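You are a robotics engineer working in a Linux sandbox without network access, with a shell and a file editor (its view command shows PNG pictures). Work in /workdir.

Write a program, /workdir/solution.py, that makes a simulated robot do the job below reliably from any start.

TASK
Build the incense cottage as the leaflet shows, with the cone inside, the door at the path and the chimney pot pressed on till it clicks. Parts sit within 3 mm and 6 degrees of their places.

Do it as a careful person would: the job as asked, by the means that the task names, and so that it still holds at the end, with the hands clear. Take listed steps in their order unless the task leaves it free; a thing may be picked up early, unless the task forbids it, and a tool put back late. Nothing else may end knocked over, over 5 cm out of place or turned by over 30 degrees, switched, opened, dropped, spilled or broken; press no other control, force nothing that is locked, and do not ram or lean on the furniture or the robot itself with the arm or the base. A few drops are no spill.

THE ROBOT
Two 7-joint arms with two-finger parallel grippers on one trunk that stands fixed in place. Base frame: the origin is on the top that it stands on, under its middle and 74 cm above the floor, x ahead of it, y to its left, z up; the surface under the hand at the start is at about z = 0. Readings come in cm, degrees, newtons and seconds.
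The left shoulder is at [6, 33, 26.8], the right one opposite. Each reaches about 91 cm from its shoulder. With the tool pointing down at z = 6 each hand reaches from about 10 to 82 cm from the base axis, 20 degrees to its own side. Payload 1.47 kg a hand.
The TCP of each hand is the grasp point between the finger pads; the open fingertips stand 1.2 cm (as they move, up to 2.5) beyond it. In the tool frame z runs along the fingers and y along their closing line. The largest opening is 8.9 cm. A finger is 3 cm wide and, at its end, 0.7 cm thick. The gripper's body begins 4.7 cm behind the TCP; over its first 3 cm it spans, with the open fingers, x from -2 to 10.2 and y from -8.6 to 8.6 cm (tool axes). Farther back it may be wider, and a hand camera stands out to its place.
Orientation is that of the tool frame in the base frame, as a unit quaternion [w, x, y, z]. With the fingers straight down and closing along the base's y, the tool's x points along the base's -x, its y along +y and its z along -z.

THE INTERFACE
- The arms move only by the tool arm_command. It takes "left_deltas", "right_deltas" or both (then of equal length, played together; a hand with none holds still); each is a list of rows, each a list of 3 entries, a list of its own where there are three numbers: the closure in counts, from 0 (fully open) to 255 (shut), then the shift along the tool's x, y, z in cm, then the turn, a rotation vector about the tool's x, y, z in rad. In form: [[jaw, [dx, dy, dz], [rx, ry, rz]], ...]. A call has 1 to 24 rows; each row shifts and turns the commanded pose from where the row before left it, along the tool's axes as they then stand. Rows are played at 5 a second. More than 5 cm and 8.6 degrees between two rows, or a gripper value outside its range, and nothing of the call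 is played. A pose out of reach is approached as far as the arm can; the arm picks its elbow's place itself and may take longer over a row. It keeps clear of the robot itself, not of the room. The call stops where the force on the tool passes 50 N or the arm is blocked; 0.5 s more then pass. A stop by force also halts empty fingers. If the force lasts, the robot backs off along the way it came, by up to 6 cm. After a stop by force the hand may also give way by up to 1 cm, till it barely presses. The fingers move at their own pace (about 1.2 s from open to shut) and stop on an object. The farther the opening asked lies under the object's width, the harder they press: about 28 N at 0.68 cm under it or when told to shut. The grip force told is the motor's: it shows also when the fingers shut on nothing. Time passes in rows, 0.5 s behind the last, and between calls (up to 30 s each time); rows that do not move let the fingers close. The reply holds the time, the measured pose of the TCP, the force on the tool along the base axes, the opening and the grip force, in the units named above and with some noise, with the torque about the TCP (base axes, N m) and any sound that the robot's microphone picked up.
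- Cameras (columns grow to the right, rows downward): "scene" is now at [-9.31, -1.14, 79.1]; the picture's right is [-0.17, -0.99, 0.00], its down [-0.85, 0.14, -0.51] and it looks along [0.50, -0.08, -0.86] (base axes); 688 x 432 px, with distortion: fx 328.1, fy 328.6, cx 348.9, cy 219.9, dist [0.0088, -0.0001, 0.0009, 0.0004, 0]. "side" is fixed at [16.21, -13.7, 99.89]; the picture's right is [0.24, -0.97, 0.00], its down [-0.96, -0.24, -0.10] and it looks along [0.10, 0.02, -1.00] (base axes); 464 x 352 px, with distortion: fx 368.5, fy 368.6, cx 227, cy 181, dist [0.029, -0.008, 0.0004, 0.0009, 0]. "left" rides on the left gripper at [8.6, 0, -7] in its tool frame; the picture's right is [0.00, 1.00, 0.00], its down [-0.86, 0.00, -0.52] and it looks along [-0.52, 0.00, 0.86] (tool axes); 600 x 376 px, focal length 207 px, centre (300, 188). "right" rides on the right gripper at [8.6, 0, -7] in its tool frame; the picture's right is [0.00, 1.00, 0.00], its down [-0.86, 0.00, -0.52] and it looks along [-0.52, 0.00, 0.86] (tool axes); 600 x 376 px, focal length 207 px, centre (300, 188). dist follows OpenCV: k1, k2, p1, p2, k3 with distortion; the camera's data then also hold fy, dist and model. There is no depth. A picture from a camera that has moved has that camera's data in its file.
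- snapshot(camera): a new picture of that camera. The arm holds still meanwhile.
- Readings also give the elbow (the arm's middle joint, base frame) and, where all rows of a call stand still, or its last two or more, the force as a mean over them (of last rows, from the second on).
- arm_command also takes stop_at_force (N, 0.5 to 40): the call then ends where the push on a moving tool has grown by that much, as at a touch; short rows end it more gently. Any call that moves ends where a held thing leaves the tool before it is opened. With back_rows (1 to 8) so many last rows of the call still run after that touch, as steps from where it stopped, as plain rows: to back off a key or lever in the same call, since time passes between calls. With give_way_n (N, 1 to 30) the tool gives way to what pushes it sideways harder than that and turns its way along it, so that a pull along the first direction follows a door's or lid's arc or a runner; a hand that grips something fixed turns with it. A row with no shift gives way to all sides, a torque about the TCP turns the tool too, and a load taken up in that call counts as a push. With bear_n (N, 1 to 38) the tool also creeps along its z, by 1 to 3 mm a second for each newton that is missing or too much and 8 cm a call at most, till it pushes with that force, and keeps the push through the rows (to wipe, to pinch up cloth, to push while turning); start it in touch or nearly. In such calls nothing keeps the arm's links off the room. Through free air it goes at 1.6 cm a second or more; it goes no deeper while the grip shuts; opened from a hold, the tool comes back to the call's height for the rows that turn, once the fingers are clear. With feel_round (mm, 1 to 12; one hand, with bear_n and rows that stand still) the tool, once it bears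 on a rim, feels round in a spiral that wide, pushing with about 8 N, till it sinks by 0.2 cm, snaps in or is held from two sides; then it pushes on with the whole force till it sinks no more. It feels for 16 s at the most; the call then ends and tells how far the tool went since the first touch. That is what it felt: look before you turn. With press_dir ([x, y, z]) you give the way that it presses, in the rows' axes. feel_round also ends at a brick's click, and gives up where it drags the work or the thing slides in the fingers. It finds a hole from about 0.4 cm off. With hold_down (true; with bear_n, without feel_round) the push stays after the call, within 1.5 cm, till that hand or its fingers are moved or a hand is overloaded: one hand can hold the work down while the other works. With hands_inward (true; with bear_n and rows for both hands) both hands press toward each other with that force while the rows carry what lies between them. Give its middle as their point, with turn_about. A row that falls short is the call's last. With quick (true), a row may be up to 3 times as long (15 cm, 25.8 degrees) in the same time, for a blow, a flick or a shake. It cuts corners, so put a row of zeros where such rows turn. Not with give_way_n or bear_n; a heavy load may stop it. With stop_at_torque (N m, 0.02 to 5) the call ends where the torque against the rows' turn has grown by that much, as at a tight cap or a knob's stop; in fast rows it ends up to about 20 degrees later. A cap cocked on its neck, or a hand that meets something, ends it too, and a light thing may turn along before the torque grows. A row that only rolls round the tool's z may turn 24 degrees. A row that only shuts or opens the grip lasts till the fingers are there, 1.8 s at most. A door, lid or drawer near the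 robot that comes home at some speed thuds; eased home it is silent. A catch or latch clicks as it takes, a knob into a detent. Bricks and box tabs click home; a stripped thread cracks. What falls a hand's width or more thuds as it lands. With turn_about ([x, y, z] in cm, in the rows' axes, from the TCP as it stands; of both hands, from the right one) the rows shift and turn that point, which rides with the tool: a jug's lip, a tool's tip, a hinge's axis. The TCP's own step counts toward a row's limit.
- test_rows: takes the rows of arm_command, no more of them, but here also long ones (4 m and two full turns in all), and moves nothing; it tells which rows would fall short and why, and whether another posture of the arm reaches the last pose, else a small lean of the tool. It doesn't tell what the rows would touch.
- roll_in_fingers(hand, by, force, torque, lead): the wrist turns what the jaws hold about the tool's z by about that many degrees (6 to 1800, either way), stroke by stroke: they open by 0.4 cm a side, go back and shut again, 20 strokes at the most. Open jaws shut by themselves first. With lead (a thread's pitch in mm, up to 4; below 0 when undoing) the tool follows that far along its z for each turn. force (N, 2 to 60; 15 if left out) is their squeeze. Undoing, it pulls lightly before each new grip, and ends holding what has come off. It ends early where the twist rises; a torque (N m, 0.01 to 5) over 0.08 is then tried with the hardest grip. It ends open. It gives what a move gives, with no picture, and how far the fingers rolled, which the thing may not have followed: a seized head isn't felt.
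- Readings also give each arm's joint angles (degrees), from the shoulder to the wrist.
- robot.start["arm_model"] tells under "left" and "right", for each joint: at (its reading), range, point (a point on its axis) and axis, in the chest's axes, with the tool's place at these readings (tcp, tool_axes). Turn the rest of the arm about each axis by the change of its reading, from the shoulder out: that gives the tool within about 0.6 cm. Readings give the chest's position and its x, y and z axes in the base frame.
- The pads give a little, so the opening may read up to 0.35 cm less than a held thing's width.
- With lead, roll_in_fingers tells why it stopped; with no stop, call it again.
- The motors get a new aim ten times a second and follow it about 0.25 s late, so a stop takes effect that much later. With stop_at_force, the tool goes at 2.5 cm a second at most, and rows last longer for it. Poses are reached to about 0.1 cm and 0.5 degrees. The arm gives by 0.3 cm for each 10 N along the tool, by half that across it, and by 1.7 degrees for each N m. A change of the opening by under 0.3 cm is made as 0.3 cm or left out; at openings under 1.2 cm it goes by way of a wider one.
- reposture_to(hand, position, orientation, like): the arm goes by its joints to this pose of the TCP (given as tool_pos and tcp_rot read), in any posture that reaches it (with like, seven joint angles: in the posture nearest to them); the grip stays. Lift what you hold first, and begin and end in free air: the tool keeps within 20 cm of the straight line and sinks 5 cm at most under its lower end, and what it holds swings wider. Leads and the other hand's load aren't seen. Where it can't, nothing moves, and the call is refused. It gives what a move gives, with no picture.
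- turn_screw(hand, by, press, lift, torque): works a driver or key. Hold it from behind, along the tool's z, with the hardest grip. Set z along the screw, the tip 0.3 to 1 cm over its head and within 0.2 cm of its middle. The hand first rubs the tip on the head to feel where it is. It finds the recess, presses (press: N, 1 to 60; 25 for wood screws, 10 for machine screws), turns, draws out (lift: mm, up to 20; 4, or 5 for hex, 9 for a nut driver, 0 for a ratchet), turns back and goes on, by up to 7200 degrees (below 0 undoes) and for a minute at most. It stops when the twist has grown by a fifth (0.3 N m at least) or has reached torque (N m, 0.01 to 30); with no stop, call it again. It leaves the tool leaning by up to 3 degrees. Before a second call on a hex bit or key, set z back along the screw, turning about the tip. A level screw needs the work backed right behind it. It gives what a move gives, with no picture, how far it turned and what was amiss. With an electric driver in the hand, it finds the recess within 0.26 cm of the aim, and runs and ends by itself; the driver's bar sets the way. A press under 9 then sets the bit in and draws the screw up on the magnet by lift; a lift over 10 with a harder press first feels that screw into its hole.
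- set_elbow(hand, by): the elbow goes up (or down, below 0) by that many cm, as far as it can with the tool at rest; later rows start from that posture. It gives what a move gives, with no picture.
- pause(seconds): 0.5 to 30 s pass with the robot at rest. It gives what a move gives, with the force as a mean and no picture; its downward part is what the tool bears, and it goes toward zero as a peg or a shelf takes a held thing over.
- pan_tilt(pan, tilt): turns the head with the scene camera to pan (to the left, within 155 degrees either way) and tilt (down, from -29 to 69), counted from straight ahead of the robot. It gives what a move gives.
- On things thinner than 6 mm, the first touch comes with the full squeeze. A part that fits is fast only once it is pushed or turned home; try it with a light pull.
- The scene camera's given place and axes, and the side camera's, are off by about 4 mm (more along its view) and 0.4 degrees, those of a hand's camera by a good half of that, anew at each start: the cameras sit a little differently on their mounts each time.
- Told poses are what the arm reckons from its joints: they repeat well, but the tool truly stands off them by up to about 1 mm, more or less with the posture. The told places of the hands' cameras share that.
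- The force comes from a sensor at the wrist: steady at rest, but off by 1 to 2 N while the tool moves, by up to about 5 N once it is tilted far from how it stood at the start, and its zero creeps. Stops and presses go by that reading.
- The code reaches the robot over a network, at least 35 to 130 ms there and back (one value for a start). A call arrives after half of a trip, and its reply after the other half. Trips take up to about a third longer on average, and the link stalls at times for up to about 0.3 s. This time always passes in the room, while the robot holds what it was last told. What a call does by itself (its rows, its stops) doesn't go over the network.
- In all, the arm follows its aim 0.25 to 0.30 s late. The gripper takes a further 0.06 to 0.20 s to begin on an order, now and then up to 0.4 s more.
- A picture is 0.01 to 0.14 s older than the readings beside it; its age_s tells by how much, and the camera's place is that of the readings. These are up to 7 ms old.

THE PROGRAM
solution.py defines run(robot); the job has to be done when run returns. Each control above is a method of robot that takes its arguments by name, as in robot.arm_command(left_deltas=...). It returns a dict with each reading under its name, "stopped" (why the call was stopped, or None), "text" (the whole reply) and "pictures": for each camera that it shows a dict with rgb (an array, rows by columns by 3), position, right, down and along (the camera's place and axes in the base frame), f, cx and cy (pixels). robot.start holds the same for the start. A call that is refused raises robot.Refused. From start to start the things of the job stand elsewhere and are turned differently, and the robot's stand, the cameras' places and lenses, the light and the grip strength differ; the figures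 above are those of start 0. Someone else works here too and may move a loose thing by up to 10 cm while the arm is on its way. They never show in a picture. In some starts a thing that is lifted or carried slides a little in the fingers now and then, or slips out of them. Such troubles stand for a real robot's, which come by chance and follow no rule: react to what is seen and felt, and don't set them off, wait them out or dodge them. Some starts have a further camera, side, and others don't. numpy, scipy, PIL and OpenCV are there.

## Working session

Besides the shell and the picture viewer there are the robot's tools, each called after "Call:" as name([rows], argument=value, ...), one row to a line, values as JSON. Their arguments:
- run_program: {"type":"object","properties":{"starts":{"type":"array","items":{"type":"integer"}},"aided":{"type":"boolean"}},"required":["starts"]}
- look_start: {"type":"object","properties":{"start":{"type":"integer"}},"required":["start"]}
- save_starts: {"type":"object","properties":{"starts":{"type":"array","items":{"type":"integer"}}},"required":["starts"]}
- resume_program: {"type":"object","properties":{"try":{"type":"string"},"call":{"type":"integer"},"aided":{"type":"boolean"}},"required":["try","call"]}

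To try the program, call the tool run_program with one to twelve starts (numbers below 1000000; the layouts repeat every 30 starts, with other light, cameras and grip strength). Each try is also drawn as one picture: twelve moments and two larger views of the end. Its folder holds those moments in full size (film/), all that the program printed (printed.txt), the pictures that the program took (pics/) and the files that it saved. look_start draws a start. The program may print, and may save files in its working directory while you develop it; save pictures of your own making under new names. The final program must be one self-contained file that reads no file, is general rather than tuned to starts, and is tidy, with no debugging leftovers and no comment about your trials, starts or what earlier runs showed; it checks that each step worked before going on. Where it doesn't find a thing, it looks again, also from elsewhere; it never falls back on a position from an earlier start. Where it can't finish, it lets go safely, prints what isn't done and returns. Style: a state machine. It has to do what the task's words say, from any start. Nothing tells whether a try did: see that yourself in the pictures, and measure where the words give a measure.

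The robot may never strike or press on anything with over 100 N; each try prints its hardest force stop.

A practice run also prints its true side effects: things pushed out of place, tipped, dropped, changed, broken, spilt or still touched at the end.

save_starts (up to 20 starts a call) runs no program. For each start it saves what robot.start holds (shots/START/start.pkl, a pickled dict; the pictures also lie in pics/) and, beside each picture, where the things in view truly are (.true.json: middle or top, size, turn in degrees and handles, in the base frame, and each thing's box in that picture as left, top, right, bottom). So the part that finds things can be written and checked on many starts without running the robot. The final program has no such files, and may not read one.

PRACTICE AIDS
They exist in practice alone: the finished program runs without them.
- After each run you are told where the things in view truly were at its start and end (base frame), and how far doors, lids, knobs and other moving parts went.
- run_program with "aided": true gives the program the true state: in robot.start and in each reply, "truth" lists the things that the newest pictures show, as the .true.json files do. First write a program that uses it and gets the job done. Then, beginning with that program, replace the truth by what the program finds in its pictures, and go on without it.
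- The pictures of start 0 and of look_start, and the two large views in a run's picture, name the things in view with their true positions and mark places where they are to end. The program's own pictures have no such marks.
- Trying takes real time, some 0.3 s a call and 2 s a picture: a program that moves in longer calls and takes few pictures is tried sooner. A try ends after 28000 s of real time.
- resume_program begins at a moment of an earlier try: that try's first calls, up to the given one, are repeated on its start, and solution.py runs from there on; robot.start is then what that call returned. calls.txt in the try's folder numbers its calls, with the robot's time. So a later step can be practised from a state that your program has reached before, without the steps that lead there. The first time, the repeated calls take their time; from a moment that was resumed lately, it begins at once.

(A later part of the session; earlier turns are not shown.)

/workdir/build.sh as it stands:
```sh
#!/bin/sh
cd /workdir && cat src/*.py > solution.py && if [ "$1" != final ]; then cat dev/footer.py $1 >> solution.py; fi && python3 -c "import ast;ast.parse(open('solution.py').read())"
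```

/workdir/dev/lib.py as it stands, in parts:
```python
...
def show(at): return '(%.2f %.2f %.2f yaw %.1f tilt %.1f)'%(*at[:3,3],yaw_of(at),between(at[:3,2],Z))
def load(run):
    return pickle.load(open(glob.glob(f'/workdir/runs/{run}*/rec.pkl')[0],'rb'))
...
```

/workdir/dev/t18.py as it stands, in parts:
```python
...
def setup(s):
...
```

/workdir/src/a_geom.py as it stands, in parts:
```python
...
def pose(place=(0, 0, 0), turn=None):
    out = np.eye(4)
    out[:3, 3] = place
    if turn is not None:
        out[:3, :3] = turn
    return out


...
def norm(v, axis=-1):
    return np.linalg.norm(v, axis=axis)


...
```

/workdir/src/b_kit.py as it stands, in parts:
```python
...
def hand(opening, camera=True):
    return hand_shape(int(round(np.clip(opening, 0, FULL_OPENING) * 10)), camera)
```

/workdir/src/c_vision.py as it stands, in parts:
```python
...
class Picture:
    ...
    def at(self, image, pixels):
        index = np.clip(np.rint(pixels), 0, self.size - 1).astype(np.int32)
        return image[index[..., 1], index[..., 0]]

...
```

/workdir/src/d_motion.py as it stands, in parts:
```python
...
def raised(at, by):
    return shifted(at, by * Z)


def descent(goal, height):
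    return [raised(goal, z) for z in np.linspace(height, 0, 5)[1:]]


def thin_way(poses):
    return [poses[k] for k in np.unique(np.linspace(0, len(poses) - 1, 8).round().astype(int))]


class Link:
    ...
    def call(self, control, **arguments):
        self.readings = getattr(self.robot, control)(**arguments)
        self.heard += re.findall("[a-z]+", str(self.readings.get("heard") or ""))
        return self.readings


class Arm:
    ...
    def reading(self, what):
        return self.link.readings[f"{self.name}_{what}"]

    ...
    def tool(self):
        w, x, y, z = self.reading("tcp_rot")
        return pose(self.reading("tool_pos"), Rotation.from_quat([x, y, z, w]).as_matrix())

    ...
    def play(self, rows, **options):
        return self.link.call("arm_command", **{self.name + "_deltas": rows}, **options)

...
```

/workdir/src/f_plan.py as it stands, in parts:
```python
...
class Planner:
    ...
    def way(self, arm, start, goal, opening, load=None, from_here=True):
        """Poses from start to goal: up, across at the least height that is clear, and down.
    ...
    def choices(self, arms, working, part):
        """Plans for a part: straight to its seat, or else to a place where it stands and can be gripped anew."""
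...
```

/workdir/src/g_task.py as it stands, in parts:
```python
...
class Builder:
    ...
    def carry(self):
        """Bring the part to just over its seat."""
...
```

```bash
cd /workdir && ls; ls dev; ls runs 2>/dev/null | tail -20; cat dev/lib.py dev/sub.py dev/resume.py dev/t9.py dev/t18.py dev/x_dbg.py
```

```text
build.sh
dev
pics
runs
shots
solution.py
src
src_v1
start0
tab.py
tab.txt
view
align.pkl
cals.py
close.pkl
explib.py
footer.py
lib.py
mk_align.py
mont.py
rect.py
resume.py
shw.py
sub.py
t1.py
t10.py
t11.py
t12.py
t13.py
t14.py
t15.py
t16.py
t17.py
t18.py
t19.py
t2.py
t3.py
t4.py
t5.py
t6.py
t7.py
t8.py
t9.py
t_cal.py
t_col.py
t_over.py
x_dbg.py
x_ins.py
x_press.py
013_start3
013_start4
013_start5
013_start6
014_start2
015_start6
016_start5
016_start7
016_start8
016_start9
017_start10
017_start16
017_start4
017_start9
018_start16
019_start20
020_start16
020_start20
020_start4
020_start9
"""Loads the sources into one namespace for offline work."""
import glob,json,pickle,sys,time,os
os.chdir('/workdir')
for _f in sorted(glob.glob('/workdir/src/*.py')):
    exec(compile(open(_f).read(),_f,'exec'))
SH={'cottage base':(BASE,0),'door wall':(DOOR_WALL,2),'two-window wall':(WINDOW_WALL,2),'end wall':(END_WALL,2),'tall fir':(TALL_FIR,2),'short fir':(SHORT_FIR,2),'burner cup':(CUP,0),'incense cone':(CONE,0),'cottage roof':(ROOF,0),'chimney pot':(POT,0)}
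def truth(s):
    th={}
    for f in glob.glob(f'/workdir/shots/{s%30}/pics/*.true.json'):
        for t in json.load(open(f))['things']: th[(t['name'],tuple(t['centre']))]=t
    out=[(t['name'],SH[t['name']][0],flat(*t['centre'][:2],SH[t['name']][1],t['yaw'])) for t in th.values() if t['name'] in SH]
    for n,_,at in list(out):
        if n=='two-window wall': out.append(('rack',RACK,shifted(at,[0,0,-2])))
        if n=='short fir': out.append(('rack',RACK,at@pose([0,5.2,-2])))
    return out
def tool_of(r,h):
    w,x,y,z=r[h+'_tcp_rot']; return pose(r[h+'_tool_pos'],Rotation.from_quat([x,y,z,w]).as_matrix())
def draw(p,things,scale=2,col=(0,255,0),im=None,others=()):
    if im is None: im=cv2.resize(np.clip(p.rgb,0,255).astype(np.uint8)[...,::-1],None,fx=scale,fy=scale,interpolation=cv2.INTER_CUBIC)
    for sh,at in things:
        i,px,n,rim=p.outline(sh,at,others)
        for q in px: cv2.circle(im,tuple(np.int32(np.round(((q+.5)*scale-.5)*8))),4,col,-1,cv2.LINE_AA,3)
    return im
def mont(ims,cols,flip=True):
    ims=[i[::-1,::-1] if flip else i for i in ims]
    h=max(i.shape[0] for i in ims); w=max(i.shape[1] for i in ims)
    out=np.zeros(((len(ims)+cols-1)//cols*h,cols*w,3),np.uint8)
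    for k,i in enumerate(ims): out[k//cols*h:k//cols*h+i.shape[0],k%cols*w:k%cols*w+i.shape[1]]=i
    return out
def show(at): return '(%.2f %.2f %.2f yaw %.1f tilt %.1f)'%(*at[:3,3],yaw_of(at),between(at[:3,2],Z))
def load(run):
    return pickle.load(open(glob.glob(f'/workdir/runs/{run}*/rec.pkl')[0],'rb'))
def picture(d,camera=None):
    if camera is None:
        camera=Camera(); camera.correction=d['correction']; camera.grey=d['grey']; camera.calibrated=d['calibrated']
    return Picture(d['data'],camera,d['tool'],d['opening'])
def crop(p,pt,things,half=45,sc=7,extra=(),others=()):
    im=draw(p,things,sc,others=others)
    for pts,col in extra:
        for q in p.project(pts): cv2.circle(im,tuple(np.int32(np.round(((q+.5)*sc-.5)*8))),6,col,-1,cv2.LINE_AA,3)
    c=(p.project(pt)*sc).astype(int); h=half*sc
    return im[max(0,c[1]-h):c[1]+h,max(0,c[0]-h):c[0]+h]
def thing(d,name): return [at for n,at,_ in d['things'] if n==name][0]
def log(*a): pass
SH["wall rack"],SH["panel rack"]=[(r,0) for r in RACKS]
SIZE_MID={CUP:1.1,CONE:1.7,POT:1.25,ROOF:3.6,BASE:1.2,**{r:1.0 for r in RACKS},TALL_FIR:3.975,SHORT_FIR:2.475,WINDOW_WALL:2.875,DOOR_WALL:2.875,END_WALL:2.875}
def true_things(d):
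    """upright things of a picture's truth: name, shape, pose"""
    return [(t['name'],SH[t['name']][0],flat(*t['centre'][:2],t['centre'][2]-SIZE_MID[SH[t['name']][0]],t['yaw'])) for t in d['truth'] or [] if t['name'] in SH and t['tilt']<3]
def calibrated(R):
    d=[d for d in R if d['calibrated'] and d['arm']=='right'][0]
    c=Camera(); c.correction=d['correction']; c.grey=d['grey']; c.calibrated=True; return c
def sub(path,*pairs):
    s=open('/workdir/src/'+path).read()
    for a,b in pairs:
        assert s.count(a)==1,(path,s.count(a),a)
        s=s.replace(a,b)
    open('/workdir/src/'+path,'w').write(s)
# usage: resume.py run checkpoint [extra.py]
import sys,glob,pickle,subprocess
run=glob.glob('/workdir/runs/%s*'%sys.argv[1])[0]; c=pickle.load(open(run+'/ck.pkl','rb'))[int(sys.argv[2])]
subprocess.run(['/workdir/build.sh']+sys.argv[3:])
open('/workdir/solution.py','a').write('\nRESUME = %r\n'%c)
print(run.split('/')[-1],'call',c['call'],c['state'])
exec(open('/workdir/dev/lib.py').read())
V=len(sys.argv)>2
def log(*a):
    if V: print('     ',*a)
for run in eval(sys.argv[1]):
    R=load(run); cam=calibrated(R)
    ds=list(itertools.takewhile(lambda d:d['part'] is None,R)); P=[picture(d,cam) for d in ds]
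    b=Bench(); b.base.at=[d for d in R if d['part']][0]['things'][0][1]; b.find_leaflet(P)
    t0=time.time(); b.update(P); 
    T={}
    for d in ds:
        for n,sh,at in true_things(d): T[(n,tuple(at[:3,3]))]=(sh,at)
    out=[]
    for th in b.things:
        if th.at is None: out.append(th.name+' MISSING'); continue
        e=min([(norm(th.at[:3,3]-at[:3,3]),abs(wrap(yaw_of(th.at)-yaw_of(at),180)) if th.period>10 else 0) for sh,at in T.values() if sh is th.shape] or [(-1,0)])
        out.append('%s %.2f/%.0f(%.2f)'%(th.name[:5],*e,evidence(P,th.shape,th.at,b.known(th)) or 0))
    print(run,len(P),'%.0fs'%(time.time()-t0),' '.join(out))
# offline planning on true layouts
exec(open('/workdir/dev/lib.py').read())
class L: pass
def setup(s):
    st=pickle.load(open(f'/workdir/shots/{s}/start.pkl','rb')); l=L(); l.readings=st
    arms=[Arm(l,'right'),Arm(l,'left')]; b=Bench(); th={}
    for f in glob.glob(f'/workdir/shots/{s}/pics/*.true.json'):
        for t in json.load(open(f))['things']: th[(t['name'],tuple(t['centre']))]=t
    for n,sh,at in true_things(dict(truth=[dict(t,tilt=0) for t in th.values()])):
        for t in b.things:
            if t.shape is sh and t.at is None: t.at=at; break
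    ww=b.parts[2]; sf=b.parts[8]
    if ww.at is not None: b.racks[0].at=shifted(ww.at,-2*Z)
    if sf.at is not None: b.racks[1].at=sf.at@pose([0,5.2,-2])
    b.leaflet_foot=[t['centre'][0]-6.5 for t in th.values() if t['name']=='cottage leaflet'][:1]; b.leaflet_foot=b.leaflet_foot[0] if b.leaflet_foot else None
    return arms,b
if __name__=='__main__':
  for s in eval(sys.argv[1]):
    arms,b=setup(s); P=Planner(b)
    for part in b.parts[:int(sys.argv[2])]:
        if part.at is None or b.base.at is None or part.seat.host.at is None: print(s,part.name,'unseen'); continue
        r=norm(part.at[:2,3]-(6,-33)); out=''
        for arm in arms:
            pl=P.plans(arm,part,[*plain_grasps(part)],[part.seat])
            if pl:
                p=pl[0]; t=part.at@p.grasp.tool
                out+=' | %s %.1f tilt %.0f stretch %.0f'%(arm.name,p.cost,between(t[:3,2],-Z),norm(t[:3,3]-WRIST*t[:3,2]-arm.shoulder))
            else: out+=' | %s none'%arm.name
            if pl and pl[0].cost<2 and arm is arms[0]: out=''; break
        if out: print(s,part.name,part.at[:2,3].round(0),'r %.0f'%r,out)
        part.placed=True; b.move(part,part.seat.at)

def HOOK(b, state):
    arm=b.arm
    for a in b.arms: a.follow([at_height(a.aim, 33)])
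    b.park(b.arms[1])
    arm.follow(arm.arc(arm.aim,pose((40,-33,30),pointing_down(180))))
    for z in (2.5,7):
      for roll in (180,100):
        out=[]
        for tilt in (0,15,30,45):
            s=""
            for r in (8,10,12,14,16,18,20):
                t=pose((6+r,-33,z),rot(Y,tilt)@pointing_down(roll))
                over=raised(t,10)
                ok=arm.reaches(thin_way(arm.arc(arm.aim,over))+[raised(t,k) for k in (8,6,4,2,0)])
                s+="+" if ok else "."
                if ok: s+=str(r); break
            out.append((tilt,s))
        print(z,roll,out)
    return None
```

```bash
cd /workdir && sed -n '/^#4[0-9] /,/^#5[0-2] /p' runs/020_start9/log.txt | head -120; grep -n "^#" runs/020_start9/log.txt | wc -l
```

```text
#40 234s/241/45 align two-window wall right
    picture 24 ([39.2, -7.8, 7.6], 88.0, 0, 'in tool', [-0.03, 0.0, 3.55])
    refit base 0.99 [-0.03  0.02 -0.02] 0.0
    in hand 0.91 [ 0.   -0.05 -0.52] [ 0.  -0.  -0.3]
    in hand 0.93 [ 0.08 -0.04 -0.6 ] [ 0.1 -1.9 -0.2]
#41 234s/242/45 insert two-window wall right
    insert False short -0.51 [ 0.01  0.01 -0.51] []
#42 240s/249/45 settle two-window wall right
    picture 25 ([39.3, -7.8, 5.3], 89.0, 0, 'in tool', [-0.0, -0.13, 3.37])
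    over seat 0.83 [0.   0.01 0.01]
#43 243s/251/45 release two-window wall right
#44 246s/253/45 verify two-window wall right
    picture 26 ([39.3, -7.8, 5.3], 89.0, 0, 'in tool', [0.01, -0.15, 8.59])
    picture 27 ([39.3, -7.8, 5.3], 89.0, 0, 'in tool', [3.07, -0.07, 10.95])
    refit base 0.99 [ 0.01 -0.01 -0.  ] 0.0
    seat two-window wall 0.9 0.94 0.06 0.9
#45 249s/256/45 choose two-window wall right
#46 249s/256/45 plan outer end wall right
    option right 6.8 base tilts 0 0 rolls 207.0 133.0 True
#47 249s/256/45 approach outer end wall right
    picture 28 ([32.8, -31.5, 4.9], -82.0, 0, 'in tool', [-43.41, 3.41, 10.22])
    refit outer end wall 0 [ 0.05 -0.57 -0.  ] 1.2
#48 255s/260/46 survey outer end wall right
    picture 29 ([32.8, -31.5, 4.9], -82.0, 0, 'in tool', [-7.17, 19.4, 28.25])
    picture 30 ([32.8, -31.5, 4.9], -82.0, 0, 'in tool', [-6.09, -3.83, 28.12])
    picture 31 ([32.8, -31.5, 4.9], -82.0, 0, 'in tool', [-26.22, 29.54, 28.1])
    refit base 0.91 [-0.   -0.07  0.08] 0.1
    refit rack 0.85 [ 0.02 -0.05  0.04] 0.0
    refit rack 0.58 [ 0.02 -0.03  0.07] 0.2
    refit burner cup 0.37 [ 0.03  0.02 -0.  ] 2.2
    refit two-window wall 0.92 [-0.01 -0.07  0.03] 0.1
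    refit inner end wall 0.92 [0.03 0.02 0.09] 0.1
    refit door wall 0.93 [-0.02 -0.04 -0.02] 0.1
    refit roof 0.84 [-0.03 -0.09  0.06] 0.2
    refit chimney pot 0.85 [-0.01 -0.06  0.07] 3.2
    refit short fir 0.76 [ 0.04 -0.    0.09] 1.0
    refit tall fir 0.79 [-0.   -0.06 -0.01] 1.1
    candidate outer end wall 0.88 [ 27.7 -32.5   2.1]
    faces [array([-0.03,  0.2 ,  0.49])]
    refit outer end wall 0.85 [0.01 0.   0.03] 0.0
    fallen burner cup 0.34 (array([41.9, 23.9,  2.8]), 90)
    fallen incense cone 0.62 (array([35.7, -7.8,  4.8]), 4)
    picture 32 ([32.8, -31.5, 4.9], -82.0, 0, 'in tool', [9.09, 2.8, 28.1])
    picture 33 ([32.8, -31.5, 4.9], -82.0, 0, 'in tool', [-29.42, -1.12, 28.19])
    refit base 0.92 [-0.01  0.02 -0.01] 0.0
    refit rack 0.87 [-0.01  0.02 -0.02] 0.0
    refit rack 0.72 [-0.05  0.02 -0.03] 0.0
    refit incense cone 0.63 [-0.02  0.02 -0.02] 2.1
    refit two-window wall 0.92 [-0.02 -0.06  0.01] 0.0
    refit outer end wall 0.85 [-0.01 -0.02 -0.01] 0.7
    refit inner end wall 0.92 [-0.05 -0.05 -0.07] 0.3
    refit door wall 0.93 [-0.01  0.01 -0.01] 0.1
    refit roof 0.84 [-0.02  0.02 -0.02] 0.1
    refit chimney pot 0.84 [-0.03  0.03  0.02] 0.5
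    refit short fir 0.88 [0.03 0.03 0.01] 2.2
    refit tall fir 0.85 [-0.    0.01 -0.  ] 0.3
    faces []
    fallen burner cup 0.66 (array([42.6, 34.1, 14.9]), 18)
        base (34.18 -10.92 0.07 yaw -91.7 tilt 0.0)
        rack (31.69 11.97 -0.01 yaw -93.2 tilt 0.0)
        rack (27.64 -32.43 0.09 yaw 98.4 tilt 0.0)
        burner cup (42.68 33.79 13.82 yaw 139.1 tilt 17.7)
        incense cone (35.62 -7.89 3.05 yaw -14.1 tilt 4.4)
        outer end wall (27.68 -32.47 2.11 yaw 98.4 tilt 0.0)
        inner end wall (32.82 -31.70 2.08 yaw 98.7 tilt 0.0)
        door wall (26.49 12.26 1.98 yaw 87.2 tilt 0.0)
        roof (49.26 -11.28 0.02 yaw 76.8 tilt 0.0)
        chimney pot (49.09 -21.73 0.13 yaw -13.0 tilt 0.0)
        short fir (22.61 -33.17 2.23 yaw 96.3 tilt 0.0)
        tall fir (36.85 11.68 2.00 yaw 87.6 tilt 0.0)
#49 303s/319/78 choose outer end wall right
#50 303s/319/78 examine burner cup right
62
```

```bash
cd /workdir && time python3 dev/t9.py "['016_start5','016_start7','016_start8','016_start9','020_start16','020_start20','020_start4','020_start9']"
```

```text
016_start5 8 33s base 0.06/0(0.97) rack 0.15/0(0.81) rack 0.10/0(0.80) burne 0.09/0(0.84) incen 0.01/0(0.97) two-w 0.11/0(0.94) outer 0.12/0(0.93) inner 0.12/0(0.90) door  0.10/0(0.93) roof 0.08/0(0.87) chimn 0.04/0(0.86) short 0.07/0(0.91) tall  0.09/1(0.86)
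016_start7 8 33s base 0.04/0(0.97) rack 0.05/0(0.79) rack 0.06/0(0.81) burne 0.07/0(0.89) incen 0.10/0(1.00) two-w 0.04/0(0.95) outer 0.04/0(0.93) inner 0.02/0(0.96) door  0.06/0(0.96) roof 0.05/0(0.90) chimn 0.06/0(0.96) short 0.04/0(0.92) tall  0.10/1(0.89)
016_start8 8 35s base 0.08/0(0.95) rack 0.21/0(0.82) rack 0.24/0(0.83) burne 0.18/0(0.84) incen 0.16/0(0.98) two-w 0.16/1(0.91) outer 0.12/0(0.84) inner 0.16/0(0.90) door  0.16/1(0.90) roof 0.08/0(0.85) chimn 0.12/0(0.91) short 0.11/1(0.93) tall  0.18/1(0.90)
016_start9 8 35s base 0.07/0(0.95) rack 0.22/0(0.80) rack 0.15/1(0.70) burne 0.13/0(0.91) incen 0.24/0(0.98) two-w 0.40/1(0.80) outer 43.53/11(0.77) inner 0.16/1(0.95) door  0.23/0(0.94) roof 0.04/0(0.85) chimn 0.13/0(0.89) short 0.22/0(0.87) tall  0.18/0(0.91)
020_start16 8 28s base 0.09/0(0.97) rack 0.18/0(0.84) rack 0.03/0(0.78) burne 0.13/0(0.90) incen 0.10/0(0.98) two-w 0.15/0(0.94) outer 0.07/0(0.96) inner 0.04/0(0.93) door  0.12/0(0.93) roof 0.12/0(0.90) chimn 0.11/0(0.95) short 0.06/1(0.92) tall  0.17/1(0.94)
020_start20 8 28s base 0.10/0(0.93) rack 0.23/0(0.76) rack 0.14/0(0.76) burne 0.14/0(0.93) incen 0.15/0(0.97) two-w 0.17/0(0.92) outer 0.13/0(0.90) inner 0.24/0(0.88) door  0.12/0(0.92) roof 0.10/0(0.88) chimn 0.14/0(0.88) short 0.15/1(0.89) tall  0.09/0(0.89)
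020_start4 8 31s base 0.03/0(0.97) rack 0.06/0(0.84) rack 0.06/0(0.78) burne 0.07/0(0.91) incen 0.07/0(1.00) two-w 0.06/0(0.00) outer 0.08/0(0.94) inner 38.84/14(0.00) door  0.08/0(0.95) roof 0.06/0(0.89) chimn 0.03/0(0.95) short 0.12/0(0.94) tall  0.09/1(0.92)
020_start9 8 35s base 0.08/0(0.95) rack 0.23/0(0.79) rack 0.16/1(0.69) burne 0.12/0(0.90) incen 0.25/0(0.99) two-w 0.37/0(0.74) outer 43.54/11(0.75) inner 0.17/0(0.96) door  0.23/0(0.94) roof 0.02/0(0.88) chimn 0.12/0(0.90) short 0.23/0(0.85) tall  0.17/0(0.87)
real	4m19.881s
user	4m6.870s
sys	0m13.151s
```

```bash
cd /workdir; for r in 020_start9 020_start16 020_start20; do echo == $r; grep -E "^#.*(plan|change|calib|approach|take)|option|other arm|SHORT|FAILED|NO DESC|calibrated" runs/$r/log.txt | awk '{print substr($0,1,100)}' | head -70; done
```

```text
== 020_start9
#2 18s/12/1 calibrate None right
    calibrated right [-0.016  0.013 -0.26  -0.001  0.003  0.002] [170. 170. 163.] 1.0
#5 55s/92/30 plan burner cup right
    option right 1.6 base tilts 15 15 rolls 162.0 97.0 True
#6 55s/104/31 approach burner cup right
#7 91s/109/31 take burner cup right
#14 115s/133/31 plan incense cone right
    other arm 2.5
#15 115s/135/33 change_hands incense cone right
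#16 129s/141/33 calibrate incense cone left
    calibrated left [-0.113 -0.132  0.049  0.002  0.001  0.   ] [169. 170. 160.] 0.98
#18 154s/156/33 plan incense cone left
    option left 2.5 burner cup tilts 15 15 rolls 243.0 69.0 False
    option left 2.6 burner cup tilts 15 15 rolls 262.0 69.0 False
    option left 2.7 burner cup tilts 0 0 rolls 208.0 102.0 False
    option left 2.7 burner cup tilts 15 15 rolls 63.0 249.0 False
    option left 2.9 burner cup tilts 15 15 rolls 282.0 69.0 False
    option left 3.5 burner cup tilts 15 15 rolls 303.0 69.0 False
    option left 4.4 burner cup tilts 15 15 rolls 211.0 249.0 False
    option left 4.8 burner cup tilts 15 15 rolls 167.0 249.0 False
    option left 4.9 burner cup tilts 0 0 rolls 268.0 162.0 False
    option left 5.2 burner cup tilts 15 15 rolls 325.0 69.0 False
    other arm 13.3
#19 154s/168/36 change_hands incense cone left
#21 169s/174/36 plan incense cone right
    other arm 8.7
#22 169s/176/38 change_hands incense cone right
#24 172s/178/38 plan incense cone left
    option left 8.7 burner cup tilts 15 15 rolls 53.0 69.0 False
    option left 9.1 burner cup tilts 0 0 rolls 28.0 282.0 False
    option left 9.9 burner cup tilts 15 15 rolls 31.0 69.0 False
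    option left 12.4 burner cup tilts 15 15 rolls 25.0 249.0 False
    option left 12.7 burner cup tilts 15 15 rolls 63.0 249.0 False
    option left 13.0 burner cup tilts 30 30 rolls 35.0 268.0 False
    option left 13.5 burner cup tilts 30 30 rolls 96.0 88.0 False
    option left 13.9 burner cup tilts 30 30 rolls 58.0 268.0 False
    option left 14.1 burner cup tilts 30 30 rolls 117.0 88.0 False
    option left 14.8 burner cup tilts 15 15 rolls 167.0 249.0 False
    other arm 13.3
#25 172s/196/41 change_hands incense cone left
#27 177s/196/41 plan incense cone right
    option right 13.3 burner cup tilts 30 30 rolls 195.0 186.0 True
#28 177s/199/43 approach incense cone right
#29 188s/204/43 take incense cone right
#36 213s/223/44 plan two-window wall right
    option right 11.1 base tilts 0 0 rolls 206.0 51.0 True
#37 213s/224/44 approach two-window wall right
#38 219s/227/44 take two-window wall right
#46 249s/256/45 plan outer end wall right
    option right 6.8 base tilts 0 0 rolls 207.0 133.0 True
#47 249s/256/45 approach outer end wall right
#51 303s/325/78 plan burner cup right
    other arm 6.1
#52 303s/329/82 change_hands burner cup right
== 020_start16
#2 19s/11/1 calibrate None right
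    calibrated right [ 0.045  0.128 -0.306  0.001 -0.004 -0.003] [159. 165. 164.] 1.0
#5 56s/85/25 plan burner cup right
    other arm 9.9
#6 56s/86/25 change_hands burner cup right
#7 90s/102/25 calibrate burner cup left
    calibrated left [ 0.12  -0.114  0.731 -0.002  0.     0.   ] [168. 164. 154.] 1.0
#9 117s/119/26 plan burner cup left
    option left 9.9 base tilts 30 30 rolls 302.0 277.0 False
    option left 11.1 base tilts 30 30 rolls 326.0 277.0 False
    option left 11.6 base tilts 30 30 rolls 281.0 277.0 False
    option left 13.1 base tilts 30 30 rolls 261.0 277.0 False
    option left 15.6 base tilts 45 45 rolls 117.0 71.0 False
    option left 16.2 base tilts 45 45 rolls 142.0 71.0 False
    option left 16.2 base tilts 45 45 rolls 95.0 71.0 False
    option left 17.4 base tilts 45 45 rolls 322.0 292.0 False
    option left 17.7 base tilts 45 45 rolls 75.0 71.0 False
    option left 20.7 base tilts 45 45 rolls 169.0 71.0 False
    other arm 23.3
#10 117s/132/27 change_hands burner cup left
#12 132s/138/27 plan burner cup right
    option right 23.3 base tilts 30 30 rolls 188.0 187.0 True
#13 132s/139/28 approach burner cup right
#14 143s/145/28 take burner cup right
    SHORT 5.09 0.1
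    SHORT 7.11 0.1
    TAKE FAILED fell short None
    SHORT 3.59 0.1
    SHORT 12.73 0.1
#17 164s/158/29 plan burner cup right
    option right 25.3 base tilts 30 30 rolls 172.0 113.0 False
    option right 28.0 base tilts 30 30 rolls 163.0 95.0 False
    option right 32.6 base tilts 45 45 rolls 193.0 199.0 False
    option right 33.1 base tilts 30 30 rolls 180.0 187.0 True
#18 164s/162/30 approach burner cup right
#19 174s/167/30 take burner cup right
    SHORT 4.97 0.2
    SHORT 6.97 0.2
    TAKE FAILED fell short None
    SHORT 3.47 0.2
#22 195s/179/31 plan burner cup right
    option right 34.2 base tilts 45 45 rolls 6.0 74.0 True
#23 195s/181/31 approach burner cup right
#24 207s/187/32 take burner cup right
    SHORT 4.3 0.1
    SHORT 6.33 0.1
    TAKE FAILED fell short None
    SHORT 2.79 0.1
    TRAVEL FAILED stopped in row 1 (right hand): the arm was blocked (arm near the robot's body); th
    TRAVEL FAILED stopped in row 1 (right hand): the arm was blocked (arm near the robot's body); th
#27 224s/197/32 plan burner cup right
    other arm 33.4
#28 224s/198/32 change_hands burner cup right
#30 236s/203/32 plan burner cup left
    option left 33.4 base tilts 30 30 rolls 351.0 277.0 False
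    option left 34.1 base tilts 30 30 rolls 261.0 277.0 False
    option left 38.9 base tilts 45 45 rolls 76.0 71.0 False
    option left 42.8 base tilts 45 45 rolls 170.0 71.0 False
    option left 44.6 base tilts 45 45 rolls 350.0 292.0 False
    other arm 43.6
#31 236s/209/33 change_hands burner cup left
#33 238s/209/33 plan burner cup right
    option right 43.6 base tilts 45 45 rolls 193.0 199.0 False
    option right 32.8 table tilts 45 45 rolls 6.0 231.0 True
#34 238s/215/36 approach burner cup right
#35 253s/221/36 take burner cup right
#42 283s/250/37 plan burner cup right
    option right 0.0 base tilts 0 0 rolls 130.0 230.0 True
#43 283s/251/37 approach burner cup right
#44 286s/253/37 take burner cup right
== 020_start20
#2 22s/13/1 calibrate None right
    calibrated right [ 0.045  0.091 -0.101 -0.001  0.001  0.001] [163. 162. 155.] 1.0
#5 60s/84/24 plan burner cup right
    option right 17.1 base tilts 30 30 rolls 181.0 113.0 True
#6 60s/96/25 approach burner cup right
#7 98s/105/25 take burner cup right
#14 125s/129/26 plan incense cone right
    other arm 0.4
#15 125s/131/27 change_hands incense cone right
#16 134s/135/27 calibrate incense cone left
    SHORT 16.78 0.4
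    TRAVEL FAILED fell short 16.78003502434365 0.37152728834094306
    calibrated left [-0.18   0.169  0.014  0.002  0.001  0.001] [161. 158. 153.] 1.0
#18 160s/150/27 plan incense cone left
    option left 0.4 burner cup tilts 0 0 rolls 165.0 74.0 False
    option left 0.4 burner cup tilts 0 0 rolls 245.0 154.0 True
#19 160s/153/29 approach incense cone left
    SHORT 6.63 11.7
    TRAVEL FAILED fell short 6.626604773966895 11.749855301489838
    NO DESCENT
#21 169s/156/29 plan incense cone left
    option left 0.4 burner cup tilts 0 0 rolls 285.0 194.0 False
    option left 0.6 burner cup tilts 0 0 rolls 305.0 214.0 False
    option left 0.6 burner cup tilts 0 0 rolls 205.0 114.0 False
    option left 2.3 burner cup tilts 0 0 rolls 325.0 234.0 False
    option left 2.4 burner cup tilts 15 15 rolls 279.0 79.0 True
#22 169s/161/30 approach incense cone left
#23 176s/164/30 take incense cone left
#30 206s/187/31 plan two-window wall left
    option left 8.5 base tilts 0 0 rolls 134.0 151.0 True
#31 206s/187/31 approach two-window wall left
#32 211s/190/32 take two-window wall left
#49 276s/259/41 plan two-window wall left
    option left 5.2 base tilts 8 0 rolls 149.0 151.0 True
#50 276s/262/41 approach two-window wall left
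#51 290s/266/41 take two-window wall left
#58 313s/288/42 plan outer end wall left
    other arm 1.3
#59 313s/288/42 change_hands outer end wall left
#61 328s/295/42 plan outer end wall right
    option right 1.3 base tilts 0 0 rolls 119.0 151.0 True
#62 328s/296/42 approach outer end wall right
#63 334s/299/42 take outer end wall right
#72 383s/348/51 plan outer end wall right
    option right 1.9 base tilts 6 15 rolls 153.0 156.0 True
#73 383s/352/51 approach outer end wall right
#74 396s/355/51 take outer end wall right
#81 425s/385/52 plan inner end wall right
    option right 0.7 base tilts 0 0 rolls 123.0 169.0 True
#82 425s/385/52 approach inner end wall right
#83 433s/390/52 take inner end wall right
#91 467s/422/53 plan door wall right
    option right 3.0 base tilts 0 0 rolls 212.0 67.0 True
#92 467s/422/53 approach door wall right
#93 472s/425/53 take door wall right
#100 506s/457/54 plan roof right
    option right 0.0 base tilts 0 0 rolls 76.0 249.0 True
#101 506s/458/54 approach roof right
#102 512s/461/54 take roof right
#109 540s/487/55 plan chimney pot right
    option right 1.8 roof tilts 15 15 rolls 171.0 59.0 True
#110 540s/488/56 approach chimney pot right
#111 546s/491/56 take chimney pot right
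#119 588s/535/57 plan short fir right
    option right 1.5 base tilts 0 0 rolls 129.0 92.0 True
#120 588s/535/57 approach short fir right
#121 594s/539/57 take short fir right
#129 619s/562/58 plan tall fir right
    option right 0.0 base tilts 0 0 rolls 222.0 90.0 True
#130 619s/563/58 approach tall fir right
```

```bash
cd /workdir && cat > /tmp/lay.py <<'E'
exec(open('/workdir/dev/t18.py').read().split("if __name__")[0])
for s in range(30):
    arms,b=setup(s)
    o=[]
    for t in b.things:
        if t.at is not None and (norm(t.at[:2,3]-(6,-33))<19 or norm(t.at[:2,3])<20): o.append('%s(%.0f,%.0f r%.0f)'%(t.name[:9],*t.at[:2,3],norm(t.at[:2,3]-(6,-33))))
    print(s,'base',b.base.at is not None and show(b.base.at),' '.join(o))
E
python3 /tmp/lay.py
```

```text
0 base (32.20 -13.90 0.00 yaw -90.0 tilt 0.0) 
1 base (32.20 -13.90 0.00 yaw -87.0 tilt 0.0) 
2 base (35.90 -18.50 0.00 yaw -87.0 tilt 0.0) burner cu(22,-38 r17)
3 base (30.30 -12.00 0.00 yaw -92.0 tilt 0.0) burner cu(17,-7 r28) incense c(11,-9 r24)
4 base (32.70 -11.60 0.00 yaw -92.0 tilt 0.0) burner cu(20,-23 r17) incense c(16,-5 r30)
5 base (32.10 -12.40 0.00 yaw -88.0 tilt 0.0) 
6 base (29.00 -12.00 0.00 yaw -90.0 tilt 0.0) burner cu(8,-20 r13) incense c(14,-4 r30)
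7 base (36.00 -12.00 0.00 yaw -90.0 tilt 0.0) burner cu(18,-29 r13)
8 base (30.50 -12.80 0.00 yaw 80.0 tilt 0.0) incense c(14,-13 r21)
9 base (34.20 -10.80 0.00 yaw -92.0 tilt 0.0) incense c(15,-26 r12) short fir(22,-33 r16)
10 base (30.80 -22.80 0.00 yaw -95.0 tilt 0.0) burner cu(18,-35 r12) incense c(12,-15 r19)
11 base (34.50 -11.30 0.00 yaw -95.0 tilt 0.0) short fir(23,-33 r17)
12 base (34.70 -13.30 0.00 yaw -95.0 tilt 0.0) incense c(15,-12 r23) short fir(22,-34 r16)
13 base (35.10 -10.90 0.00 yaw -87.0 tilt 0.0) 
14 base (35.30 -12.90 0.00 yaw -96.0 tilt 0.0) incense c(22,-28 r16)
15 base (36.00 -12.00 0.00 yaw -90.0 tilt 0.0) 
16 base (28.30 -18.30 0.00 yaw -93.0 tilt 0.0) burner cu(12,-26 r9) incense c(10,-18 r16) door wall(15,2 r36)
17 base (34.90 -10.80 0.00 yaw -97.0 tilt 0.0) incense c(22,-27 r17)
18 base (32.00 -12.30 0.00 yaw -94.0 tilt 0.0) incense c(14,-17 r18)
19 base (33.10 -11.00 0.00 yaw -101.0 tilt 0.0) burner cu(13,-25 r10) incense c(15,-13 r22)
20 base (31.70 -26.00 0.00 yaw -90.0 tilt 0.0) burner cu(8,-43 r10) incense c(19,-28 r14)
21 base (35.40 -18.80 0.00 yaw -85.0 tilt 0.0) 
22 base (32.70 -12.00 0.00 yaw -92.0 tilt 0.0) incense c(14,-3 r31)
23 base (34.20 -12.90 0.00 yaw -84.0 tilt 0.0) burner cu(20,-1 r34) incense c(15,-18 r17) short fir(23,-33 r17)
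24 base (33.40 -22.00 0.00 yaw -96.0 tilt 0.0) 
25 base (30.90 -13.00 0.00 yaw -93.0 tilt 0.0) burner cu(13,-14 r20) incense c(20,-25 r16) short fir(25,-34 r19)
26 base (36.80 -11.60 0.00 yaw -90.0 tilt 0.0) short fir(24,-30 r18)
27 base (36.30 -12.00 0.00 yaw -91.0 tilt 0.0) rack(24,-31 r18) incense c(13,-22 r13) outer end(24,-31 r18) short fir(19,-31 r13)
28 base (36.60 -12.90 0.00 yaw -89.0 tilt 0.0) incense c(19,-26 r14)
29 base (34.60 -10.80 0.00 yaw -86.0 tilt 0.0) burner cu(14,-8 r27) incense c(20,-24 r16)
```

```bash
cd /workdir && cat > dev/x_left.py <<'E'

def HOOK(b, state):
    arm, part = b.arm, b.part
    print("joints", arm.reading("joint angles"), arm.reading("elbow"), arm.aim[:3,3].round(1), "other", b.arms[0].tool[:3,3], b.arms[0].reading("elbow"))
    print(b.link.robot.r.start.get("arm_model", {}).get("left"))
    n = 0
    for cost, a, grasp, seat, spin in b.planner.choices([arm], arm, part):
        pick, place = part.at @ grasp.tool, seat.at @ spin @ grasp.tool
        over = raised(pick, 7)
        there = b.planner.way(arm, arm.aim, over, grasp.opening)
        back = b.planner.way(arm, over, raised(place, seat.clear), grasp.width, (part, grasp.tool), False)
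        poses = thin_way(there) + descent(pick, 7) + thin_way(back) + [place]
        rows = arm.rows(arm.aim, poses, 100, 100)
        r = b.link.robot.test_rows(left_deltas=rows)
        print(n, len(rows), [tuple(p[:3,3].round()) for p in poses] if n < 1 else "", r["text"][:700], [k for k in r if k not in ("text",)] if n == 0 else "")
        n += 1
        if n >= 4: break
    return None
E
python3 dev/resume.py 020_start9 18 dev/x_left.py
```

```text
020_start9 call 71 plan
```

Call:
resume_program(try="020_start9", call=71, aided=true)

```text
start 9: the program ran to its end; ended at 157 s after 5 calls; force stops 0; side effects: none; picture: runs/021_start9/film.png
truly, at the start (base frame, cm): cottage base middle [34.2, -10.8, 1.2], turned -92.0 degrees; door wall middle [26.6, 12.5, 4.9], turned -93.0 degrees; two-window wall middle [31.8, 12.2, 4.9], turned -93.0 degrees; end wall middle [27.6, -32.3, 4.9], turned -82.0 degrees; end wall middle [32.8, -31.5, 4.9], turned -82.0 degrees; tall fir middle [37.0, 11.8, 6.0], turned -93.0 degrees; short fir middle [22.5, -33.0, 4.5], turned -82.0 degrees; burner cup middle [20.2, -16.2, 1.1], turned 56.0 degrees; incense cone middle [15.4, -25.7, 1.7], turned -166.0 degrees; cottage roof middle [49.3, -11.2, 3.6], turned -103.0 degrees; chimney pot middle [49.1, -21.6, 1.3], turned -33.0 degrees; mould divider middle [31.2, -53.5, 4.7], turned -90.0 degrees; mould divider middle [35.8, -53.5, 4.7], turned -90.0 degrees; mould divider middle [26.6, -53.5, 4.7], turned -90.0 degrees; mould divider middle [40.4, -53.5, 4.7], turned -90.0 degrees; divider rack middle [33.5, -53.5, 1.0], turned -90.0 degrees
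truly, at the end (base frame, cm): cottage base middle [34.2, -10.8, 1.2], turned -92.0 degrees; door wall middle [26.6, 12.5, 4.9], turned -93.0 degrees; two-window wall middle [31.8, 12.2, 4.9], turned -93.0 degrees; end wall middle [27.6, -32.3, 4.9], turned -82.0 degrees; end wall middle [32.8, -31.5, 4.9], turned -82.0 degrees; tall fir middle [37.0, 11.8, 6.0], turned -93.0 degrees; short fir middle [22.5, -33.0, 4.5], turned -82.0 degrees; burner cup middle [35.7, -7.6, 2.6], turned -22.0 degrees; incense cone middle [15.4, -25.7, 1.7], turned -166.0 degrees; cottage roof middle [49.3, -11.2, 3.6], turned -103.0 degrees; chimney pot middle [49.1, -21.6, 1.3], turned -33.0 degrees; panel rack middle [27.6, -32.3, 1.0], turned -82.0 degrees; cottage leaflet middle [64.9, -12.0, 13.3], turned -90.0 degrees; wall rack middle [31.8, 12.2, 1.0], turned -93.0 degrees; mould divider middle [26.6, -53.5, 4.7], turned -90.0 degrees; mould divider middle [31.2, -53.5, 4.7], turned -90.0 degrees
37], [38.52, -7.14, 20.67]], 'axis': [[0.0, 0.0, -1.0], [0.7235, 0.6903, 0.0], [-0.0896, 0.094, -0.9915], [0.7809, 0.6245, -0.0114], [-0.6146, 0.7714, 0.165], [0.7821, 0.6231, -0.0003], [-0.0001, 0.0007, 1.0]], 'slides': [False, False, False, False, False, False, False], 'tcp': [38.52, -7.15, 5.69], 'tool_axes': [[-1.0, -0.0015, -0.0001], [-0.0015, 1.0, -0.0007], [0.0001, -0.0007, -1.0]]}
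0 21 [(np.float64(37.0), np.float64(-11.0), np.float64(17.0)), (np.float64(34.0), np.float64(-14.0), np.float64(17.0)), (np.float64(31.0), np.float64(-16.0), np.float64(17.0)), (np.float64(28.0), np.float64(-19.0), np.float64(17.0)), (np.float64(26.0), np.float64(-20.0), np.float64(17.0)), (np.float64(22.0), np.float64(-22.0), np.float64(17.0)), (np.float64(18.0), np.float64(-24.0), np.float64(17.0)), (np.float64(15.0), np.float64(-26.0), np.float64(11.0)), (np.float64(15.0), np.float64(-26.0), np.float64(9.0)), (np.float64(15.0), np.float64(-26.0), np.float64(7.0)), (np.float64(15.0), np.float64(-26.0), np.float64(6.0)), (np.float64(15.0), np.float64(-26.0), np.float64(4.0)), (np.float64(15.0), np.float64(-26.0), np.float64(11.0)), (np.float64(19.0), np.float64(-23.0), np.float64(11.0)), (np.float64(23.0), np.float64(-20.0), np.float64(11.0)), (np.float64(26.0), np.float64(-18.0), np.float64(11.0)), (np.float64(28.0), np.float64(-15.0), np.float64(11.0)), (np.float64(31.0), np.float64(-13.0), np.float64(11.0)), (np.float64(34.0), np.float64(-10.0), np.float64(11.0)), (np.float64(36.0), np.float64(-8.0), np.float64(9.0)), (np.float64(36.0), np.float64(-8.0), np.float64(7.0))] left hand would fall short: row 6, 7, 8, 9, 10, 11, 12, 13, 14, 15 (row 6: the arm would meet the other arm; short by 1.3 cm and 8.0 degrees; another posture of the arm reaches the last pose) ['stopped', 'left hand would fall short', 'truth', 'pictures']
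1 21  left hand would fall short: row 7, 8, 9, 10, 11, 12, 13, 14 (row 7: the arm would meet the other arm; short by 1.5 cm and 10.0 degrees; another posture of the arm reaches the last pose) 
2 21  left hand would fall short: row 6, 7, 8, 9, 10, 11, 12, 13, 14 (row 6: the arm would meet the other arm; short by 2.2 cm and 11.0 degrees; another posture of the arm reaches the last pose) 
3 21  left hand would fall short: row 6, 7, 8, 9, 10, 11, 12, 13, 14, 15, 16, 17, 18, 19, 20, 21 (row 6: the arm would meet the other arm; short by 3.1 cm and 2.0 degrees; another posture of the arm reaches the last pose) 
 {'left': 51.6, 'right': 55.5} | cpu 2 real 5
```

```bash
cd /workdir && cat > dev/x_left.py <<'E'

def HOOK(b, state):
    arm, part = b.arm, b.part
    R = b.link.robot
    def st(t): print(t, arm.tool[:3,3].round(1), arm.reading("joint angles"), arm.reading("elbow"))
    m = R.r.start.get("arm_model", {}).get("right")
    st("at")
    pick = part.at @ b.grasp.tool
    for step in (100, 1.5, 0.4):
        rows = arm.rows(arm.aim, [raised(pick, 2)], step, 8)
        print(step, R.test_rows(right_deltas=rows)["text"][:250])
    rows = arm.rows(arm.aim, [raised(pick, 2)], 1.5, 8)
    r = arm.play(rows); print(r["text"][:400]); st("down"); arm.aim = arm.tool
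    rows = arm.rows(arm.aim, [raised(pick, 2)], 0.5, 8)
    r = arm.play(rows); print(r["text"][:200]); st("down slow"); arm.aim = arm.tool
    for by in (4, -4):
        try:
            r = b.link.call("set_elbow", hand="right", by=by); print(r["text"][:200]); st("elbow %d" % by); arm.aim = arm.tool
        except R.Refused as e: print("refused", e)
        rows = arm.rows(arm.aim, [raised(pick, 2)], 0.5, 8)
        r = arm.play(rows); st("down"); arm.aim = arm.tool
    return None
E
python3 dev/resume.py 020_start16 14 dev/x_left.py; python3 - <<'E'
import pickle
s=pickle.load(open('/workdir/shots/16/start.pkl','rb'))
print(s['arm_model']['right']); print([k for k in s])
E
```

```text
020_start16 call 68 take
{'at': [-51.04, -53.51, 20.08, 151.72, 16.2, 80.4, 138.41], 'range': [[-175.0, 175.0], [-116.0, 118.0], [-175.0, 175.0], [-3.0, 181.0], [-175.0, 175.0], [-95.0, 178.0], [-175.0, 175.0]], 'point': [[6.0, -33.0, 0.0], [6.0, -33.0, 0.0], [-8.81, -14.68, 17.43], [-5.56, -15.83, 21.39], [22.08, -37.43, 23.04], [22.08, -37.43, 23.04], [27.76, -42.48, 13.35]], 'axis': [[0.0, 0.0, 1.0], [0.7776, 0.6287, 0.0], [-0.5055, 0.6251, 0.5948], [0.602, 0.7493, -0.276], [0.738, -0.6541, -0.1661], [0.6632, 0.7485, -0.0009], [-0.0001, -0.0011, -1.0]], 'slides': [False, False, False, False, False, False, False], 'tcp': [27.76, -42.5, -1.63], 'tool_axes': [[-1.0, -0.0008, 0.0001], [-0.0008, 1.0, -0.0011], [-0.0001, -0.0011, -1.0]]}
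['stopped', 'text', 'time_s', 'left_tool_pos', 'left_tcp_rot', 'left_ft_force', 'left_wrist_torque', 'left_opening', 'left_grip_force', 'left_joint angles', 'left_elbow', 'right_tool_pos', 'right_tcp_rot', 'right_ft_force', 'right_wrist_torque', 'right_opening', 'right_grip_force', 'right_joint angles', 'right_elbow', 'chest position', 'chest axes', 'head pan, tilt', 'pictures', 'arm_model']
```

Call:
resume_program(try="020_start16", call=68, aided=true)

```text
start 16: the program ran to its end; ended at 150 s after 10 calls; force stops 0; side effects: none; picture: runs/022_start16/film.png
truly, at the start (base frame, cm): cottage base middle [28.3, -18.3, 1.2], turned -93.0 degrees; door wall middle [15.4, 1.6, 4.9], turned -99.0 degrees; two-window wall middle [20.5, 0.8, 4.9], turned -99.0 degrees; end wall middle [31.0, -37.5, 4.9], turned -87.0 degrees; end wall middle [36.2, -37.2, 4.9], turned -87.0 degrees; tall fir middle [25.6, -0.1, 6.0], turned -99.0 degrees; short fir middle [25.8, -37.7, 4.5], turned -87.0 degrees; burner cup middle [11.9, -26.1, 1.1], turned -162.0 degrees; incense cone middle [10.0, -18.0, 1.7], turned -136.0 degrees; cottage roof middle [44.0, -13.7, 3.6], turned -106.0 degrees; chimney pot middle [42.4, -30.8, 1.3], turned 23.0 degrees; cottage leaflet middle [59.9, -17.0, 13.3], turned -90.0 degrees; panel rack middle [31.0, -37.5, 1.0], turned -87.0 degrees; mould divider middle [26.2, -58.5, 4.7], turned -90.0 degrees; mould divider middle [30.8, -58.5, 4.7], turned -90.0 degrees; mould divider middle [21.6, -58.5, 4.7], turned -90.0 degrees
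truly, at the end (base frame, cm): cottage base middle [28.3, -18.3, 1.2], turned -93.0 degrees; door wall middle [15.4, 1.6, 4.9], turned -99.0 degrees; two-window wall middle [20.5, 0.8, 4.9], turned -99.0 degrees; end wall middle [31.0, -37.5, 4.9], turned -87.0 degrees; end wall middle [36.2, -37.2, 4.9], turned -87.0 degrees; tall fir middle [25.6, -0.1, 6.0], turned -99.0 degrees; short fir middle [25.8, -37.7, 4.5], turned -87.0 degrees; burner cup middle [11.9, -26.1, 1.1], turned -162.0 degrees; incense cone middle [10.0, -18.0, 1.7], turned -136.0 degrees; cottage roof middle [44.0, -13.7, 3.6], turned -106.0 degrees; chimney pot middle [42.4, -30.8, 1.3], turned 23.0 degrees; panel rack middle [31.0, -37.5, 1.0], turned -87.0 degrees; wall rack middle [20.5, 0.8, 1.0], turned -99.0 degrees; mould divider middle [21.6, -58.5, 4.7], turned -90.0 degrees; mould divider middle [26.2, -58.5, 4.7], turned -90.0 degrees; divider rack middle [28.5, -58.5, 1.0], turned -90.0 degrees
at [ 12.  -25.8  11. ] [59.3, -44.4, 1.1, 173.0, -3.6, 81.3, -7.1] [-2.6, -47.41, 51.4]
100 right hand would fall short: row 1 (row 1: the arm would meet the robot's body; short by 5.1 cm and 0.0 degrees; no clear posture reaches the last pose from here)
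1.5 right hand would fall short: row 1, 2, 3, 4 (row 1: the arm would meet the robot's body; short by 1.3 cm and 0.0 degrees; no clear posture reaches the last pose from here)
0.4 right hand would fall short: row 1, 2, 3, 4, 5, 6, 7, 8, 9, 10, 11, 12, 13 (row 1: the arm would meet the robot's body; short by 0.3 cm and 0.0 degrees; no clear posture reaches the last pose from here)
time_s: 144.9
left_tool_pos: [24.18, 63.92, 33.31]
left_tcp_rot: [0.0, 0.867, 0.498, 0.0]
left_ft_force: [-0.3, -0.5, -0.2]
left_wrist_torque: [0.07, -0.05, 0.01]
left_opening: 8.87
left_grip_force: 0.1
left_joint angles: [-84.0, -25.0, 19.4, 122.3, 8.1, 81.6, -7.8]
left_elbow: [6.89, 25.01, 55.51]
right_tool_pos: [12.03, -25.85, 10.96]
right_tcp_rot: [0.146, 0.798, 0.544, -0.215]
right_ft_force: 
down [ 12.  -25.8  11. ] [59.3, -44.4, 1.1, 173.0, -3.6, 81.3, -7.1] [-2.6, -47.41, 51.4]
time_s: 145.7
left_tool_pos: [24.18, 63.92, 33.31]
left_tcp_rot: [0.0, 0.867, 0.498, 0.0]
left_ft_force: [-0.3, -0.6, 0.0]
left_wrist_torque: [0.09, -0.05, 0.01]
left_opening: 8.87
left_grip_force: 0.
down slow [ 12.  -25.9  10.9] [59.3, -44.3, 1.1, 173.1, -3.6, 81.0, -7.1] [-2.59, -47.3, 51.52]
time_s: 146.6
left_tool_pos: [24.18, 63.92, 33.31]
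left_tcp_rot: [0.0, 0.867, 0.498, 0.0]
left_ft_force: [-0.6, -0.4, 0.2]
left_wrist_torque: [0.05, -0.08, 0.01]
left_opening: 8.87
left_grip_force: 0.
elbow 4 [ 12.  -25.9  10.9] [59.3, -44.3, 1.1, 173.1, -3.6, 81.0, -7.1] [-2.6, -47.29, 51.4]
down [ 12.  -25.9  10.9] [59.3, -44.3, 1.1, 173.1, -3.6, 81.0, -7.1] [-2.6, -47.29, 51.4]
time_s: 148.8
left_tool_pos: [24.18, 63.92, 33.31]
left_tcp_rot: [0.0, 0.867, 0.498, 0.0]
left_ft_force: [-0.6, -0.6, 0.1]
left_wrist_torque: [0.08, -0.09, 0.0]
left_opening: 8.87
left_grip_force: 0.1
elbow -4 [ 12.  -25.9  10.9] [93.3, -52.6, -37.7, 171.8, -25.0, 87.9, 16.2] [10.39, -53.5, 47.89]
down [ 12.  -25.9  10.9] [93.2, -52.5, -37.6, 171.8, -24.9, 87.9, 16.1] [10.3, -53.5, 48.0]
 {'left': 55.51, 'right': 47.89} | cpu 1 real 4
```

```bash
cd /workdir && cat > /tmp/a.py <<'E'
exec(open('/workdir/dev/lib.py').read())
w,x,y,z=[0.146, 0.798, 0.544, -0.215]
t=pose((12.03,-25.85,10.96),Rotation.from_quat([x,y,z,w]).as_matrix())
for o in (8.9,4.36,2.76):
    p=carry(t,hand(o).skin); r=norm(p[:,:2]-(6,-33)); k=r.argmin(); print(o,r[k],p[k],hand(o).skin[k])
for run in ('020_start16','020_start20','020_start9','016_start7','017_start10'):
  for d in load(run):
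    p=carry(d['tool'],hand(d['opening']).skin); r=norm(p[:,:2]-(6,-33)); k=r.argmin()
    if r[k]<10: print(run,d['state'],d['part'],d['arm'],round(r[k],2),p[k].round(1),hand(d['opening']).skin[k].round(1))
E
python3 /tmp/a.py; ls runs/020_start16/film | head -3; ls shots/16/pics
```

```text
8.9 7.147478593479779 [  6.85158456 -25.90343365  10.70348146] [-1.55       -4.8         1.20089276]
4.36 6.358446656874682 [  8.73512007 -27.25988135   9.71257597] [-1.55       -2.55        2.34415569]
2.76 6.398561108693567 [  9.45519721 -27.61453842   9.59675338] [-1.55       -1.75        2.47722558]
020_start16 approach burner cup right 6.36 [  8.8 -27.3   9.7] [-1.6 -2.5  2.4]
020_start16 approach burner cup right 7.41 [ 12.4 -29.2   9.6] [-1.6  2.5  2.4]
020_start16 approach burner cup right 6.2 [  9.2 -27.7  22.6] [10.8  2.  -6. ]
020_start16 approach burner cup right 6.83 [  9.4 -27.1  21.7] [10.8  2.  -6. ]
020_start16 take burner cup right 7.06 [  9.6 -26.9  14.8] [10.8  2.  -6. ]
020_start20 approach burner cup right 8.16 [ 10.2 -40.    9.8] [-1.6 -2.5  2.4]
020_start20 take burner cup right 8.14 [ 10.1 -40.    2.8] [-1.6 -2.5  2.4]
020_start20 approach incense cone left 9.75 [ 15.  -29.3  21.1] [-6.5 -1.2 -9. ]
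020_start20 take incense cone left 9.9 [ 15.1 -29.2  14.2] [-6.5 -1.2 -9. ]
020_start9 approach incense cone right 8.86 [ 12.6 -27.1   9.8] [-1.6 -2.2  2.2]
020_start9 take incense cone right 8.93 [ 12.6 -27.    2.8] [-1.6 -2.2  2.2]
016_start7 approach burner cup right 9.18 [ 14.5 -29.5   9.8] [-1.6 -2.8  2.1]
016_start7 take burner cup right 9.09 [ 14.4 -29.6   2.8] [-1.6 -2.8  2.1]
017_start10 approach burner cup right 8.47 [ 14.  -35.7   9.8] [-1.6  2.8  2.1]
017_start10 take burner cup right 8.48 [ 14.  -35.7   2.8] [-1.6  2.8  2.1]
00_0s.png
01_32s.png
02_49s.png
000_left.json
000_left.png
000_left.true.json
000_right.json
000_right.png
000_right.true.json
000_scene.json
000_scene.png
000_scene.true.json
000_side.json
000_side.png
000_side.true.json
```

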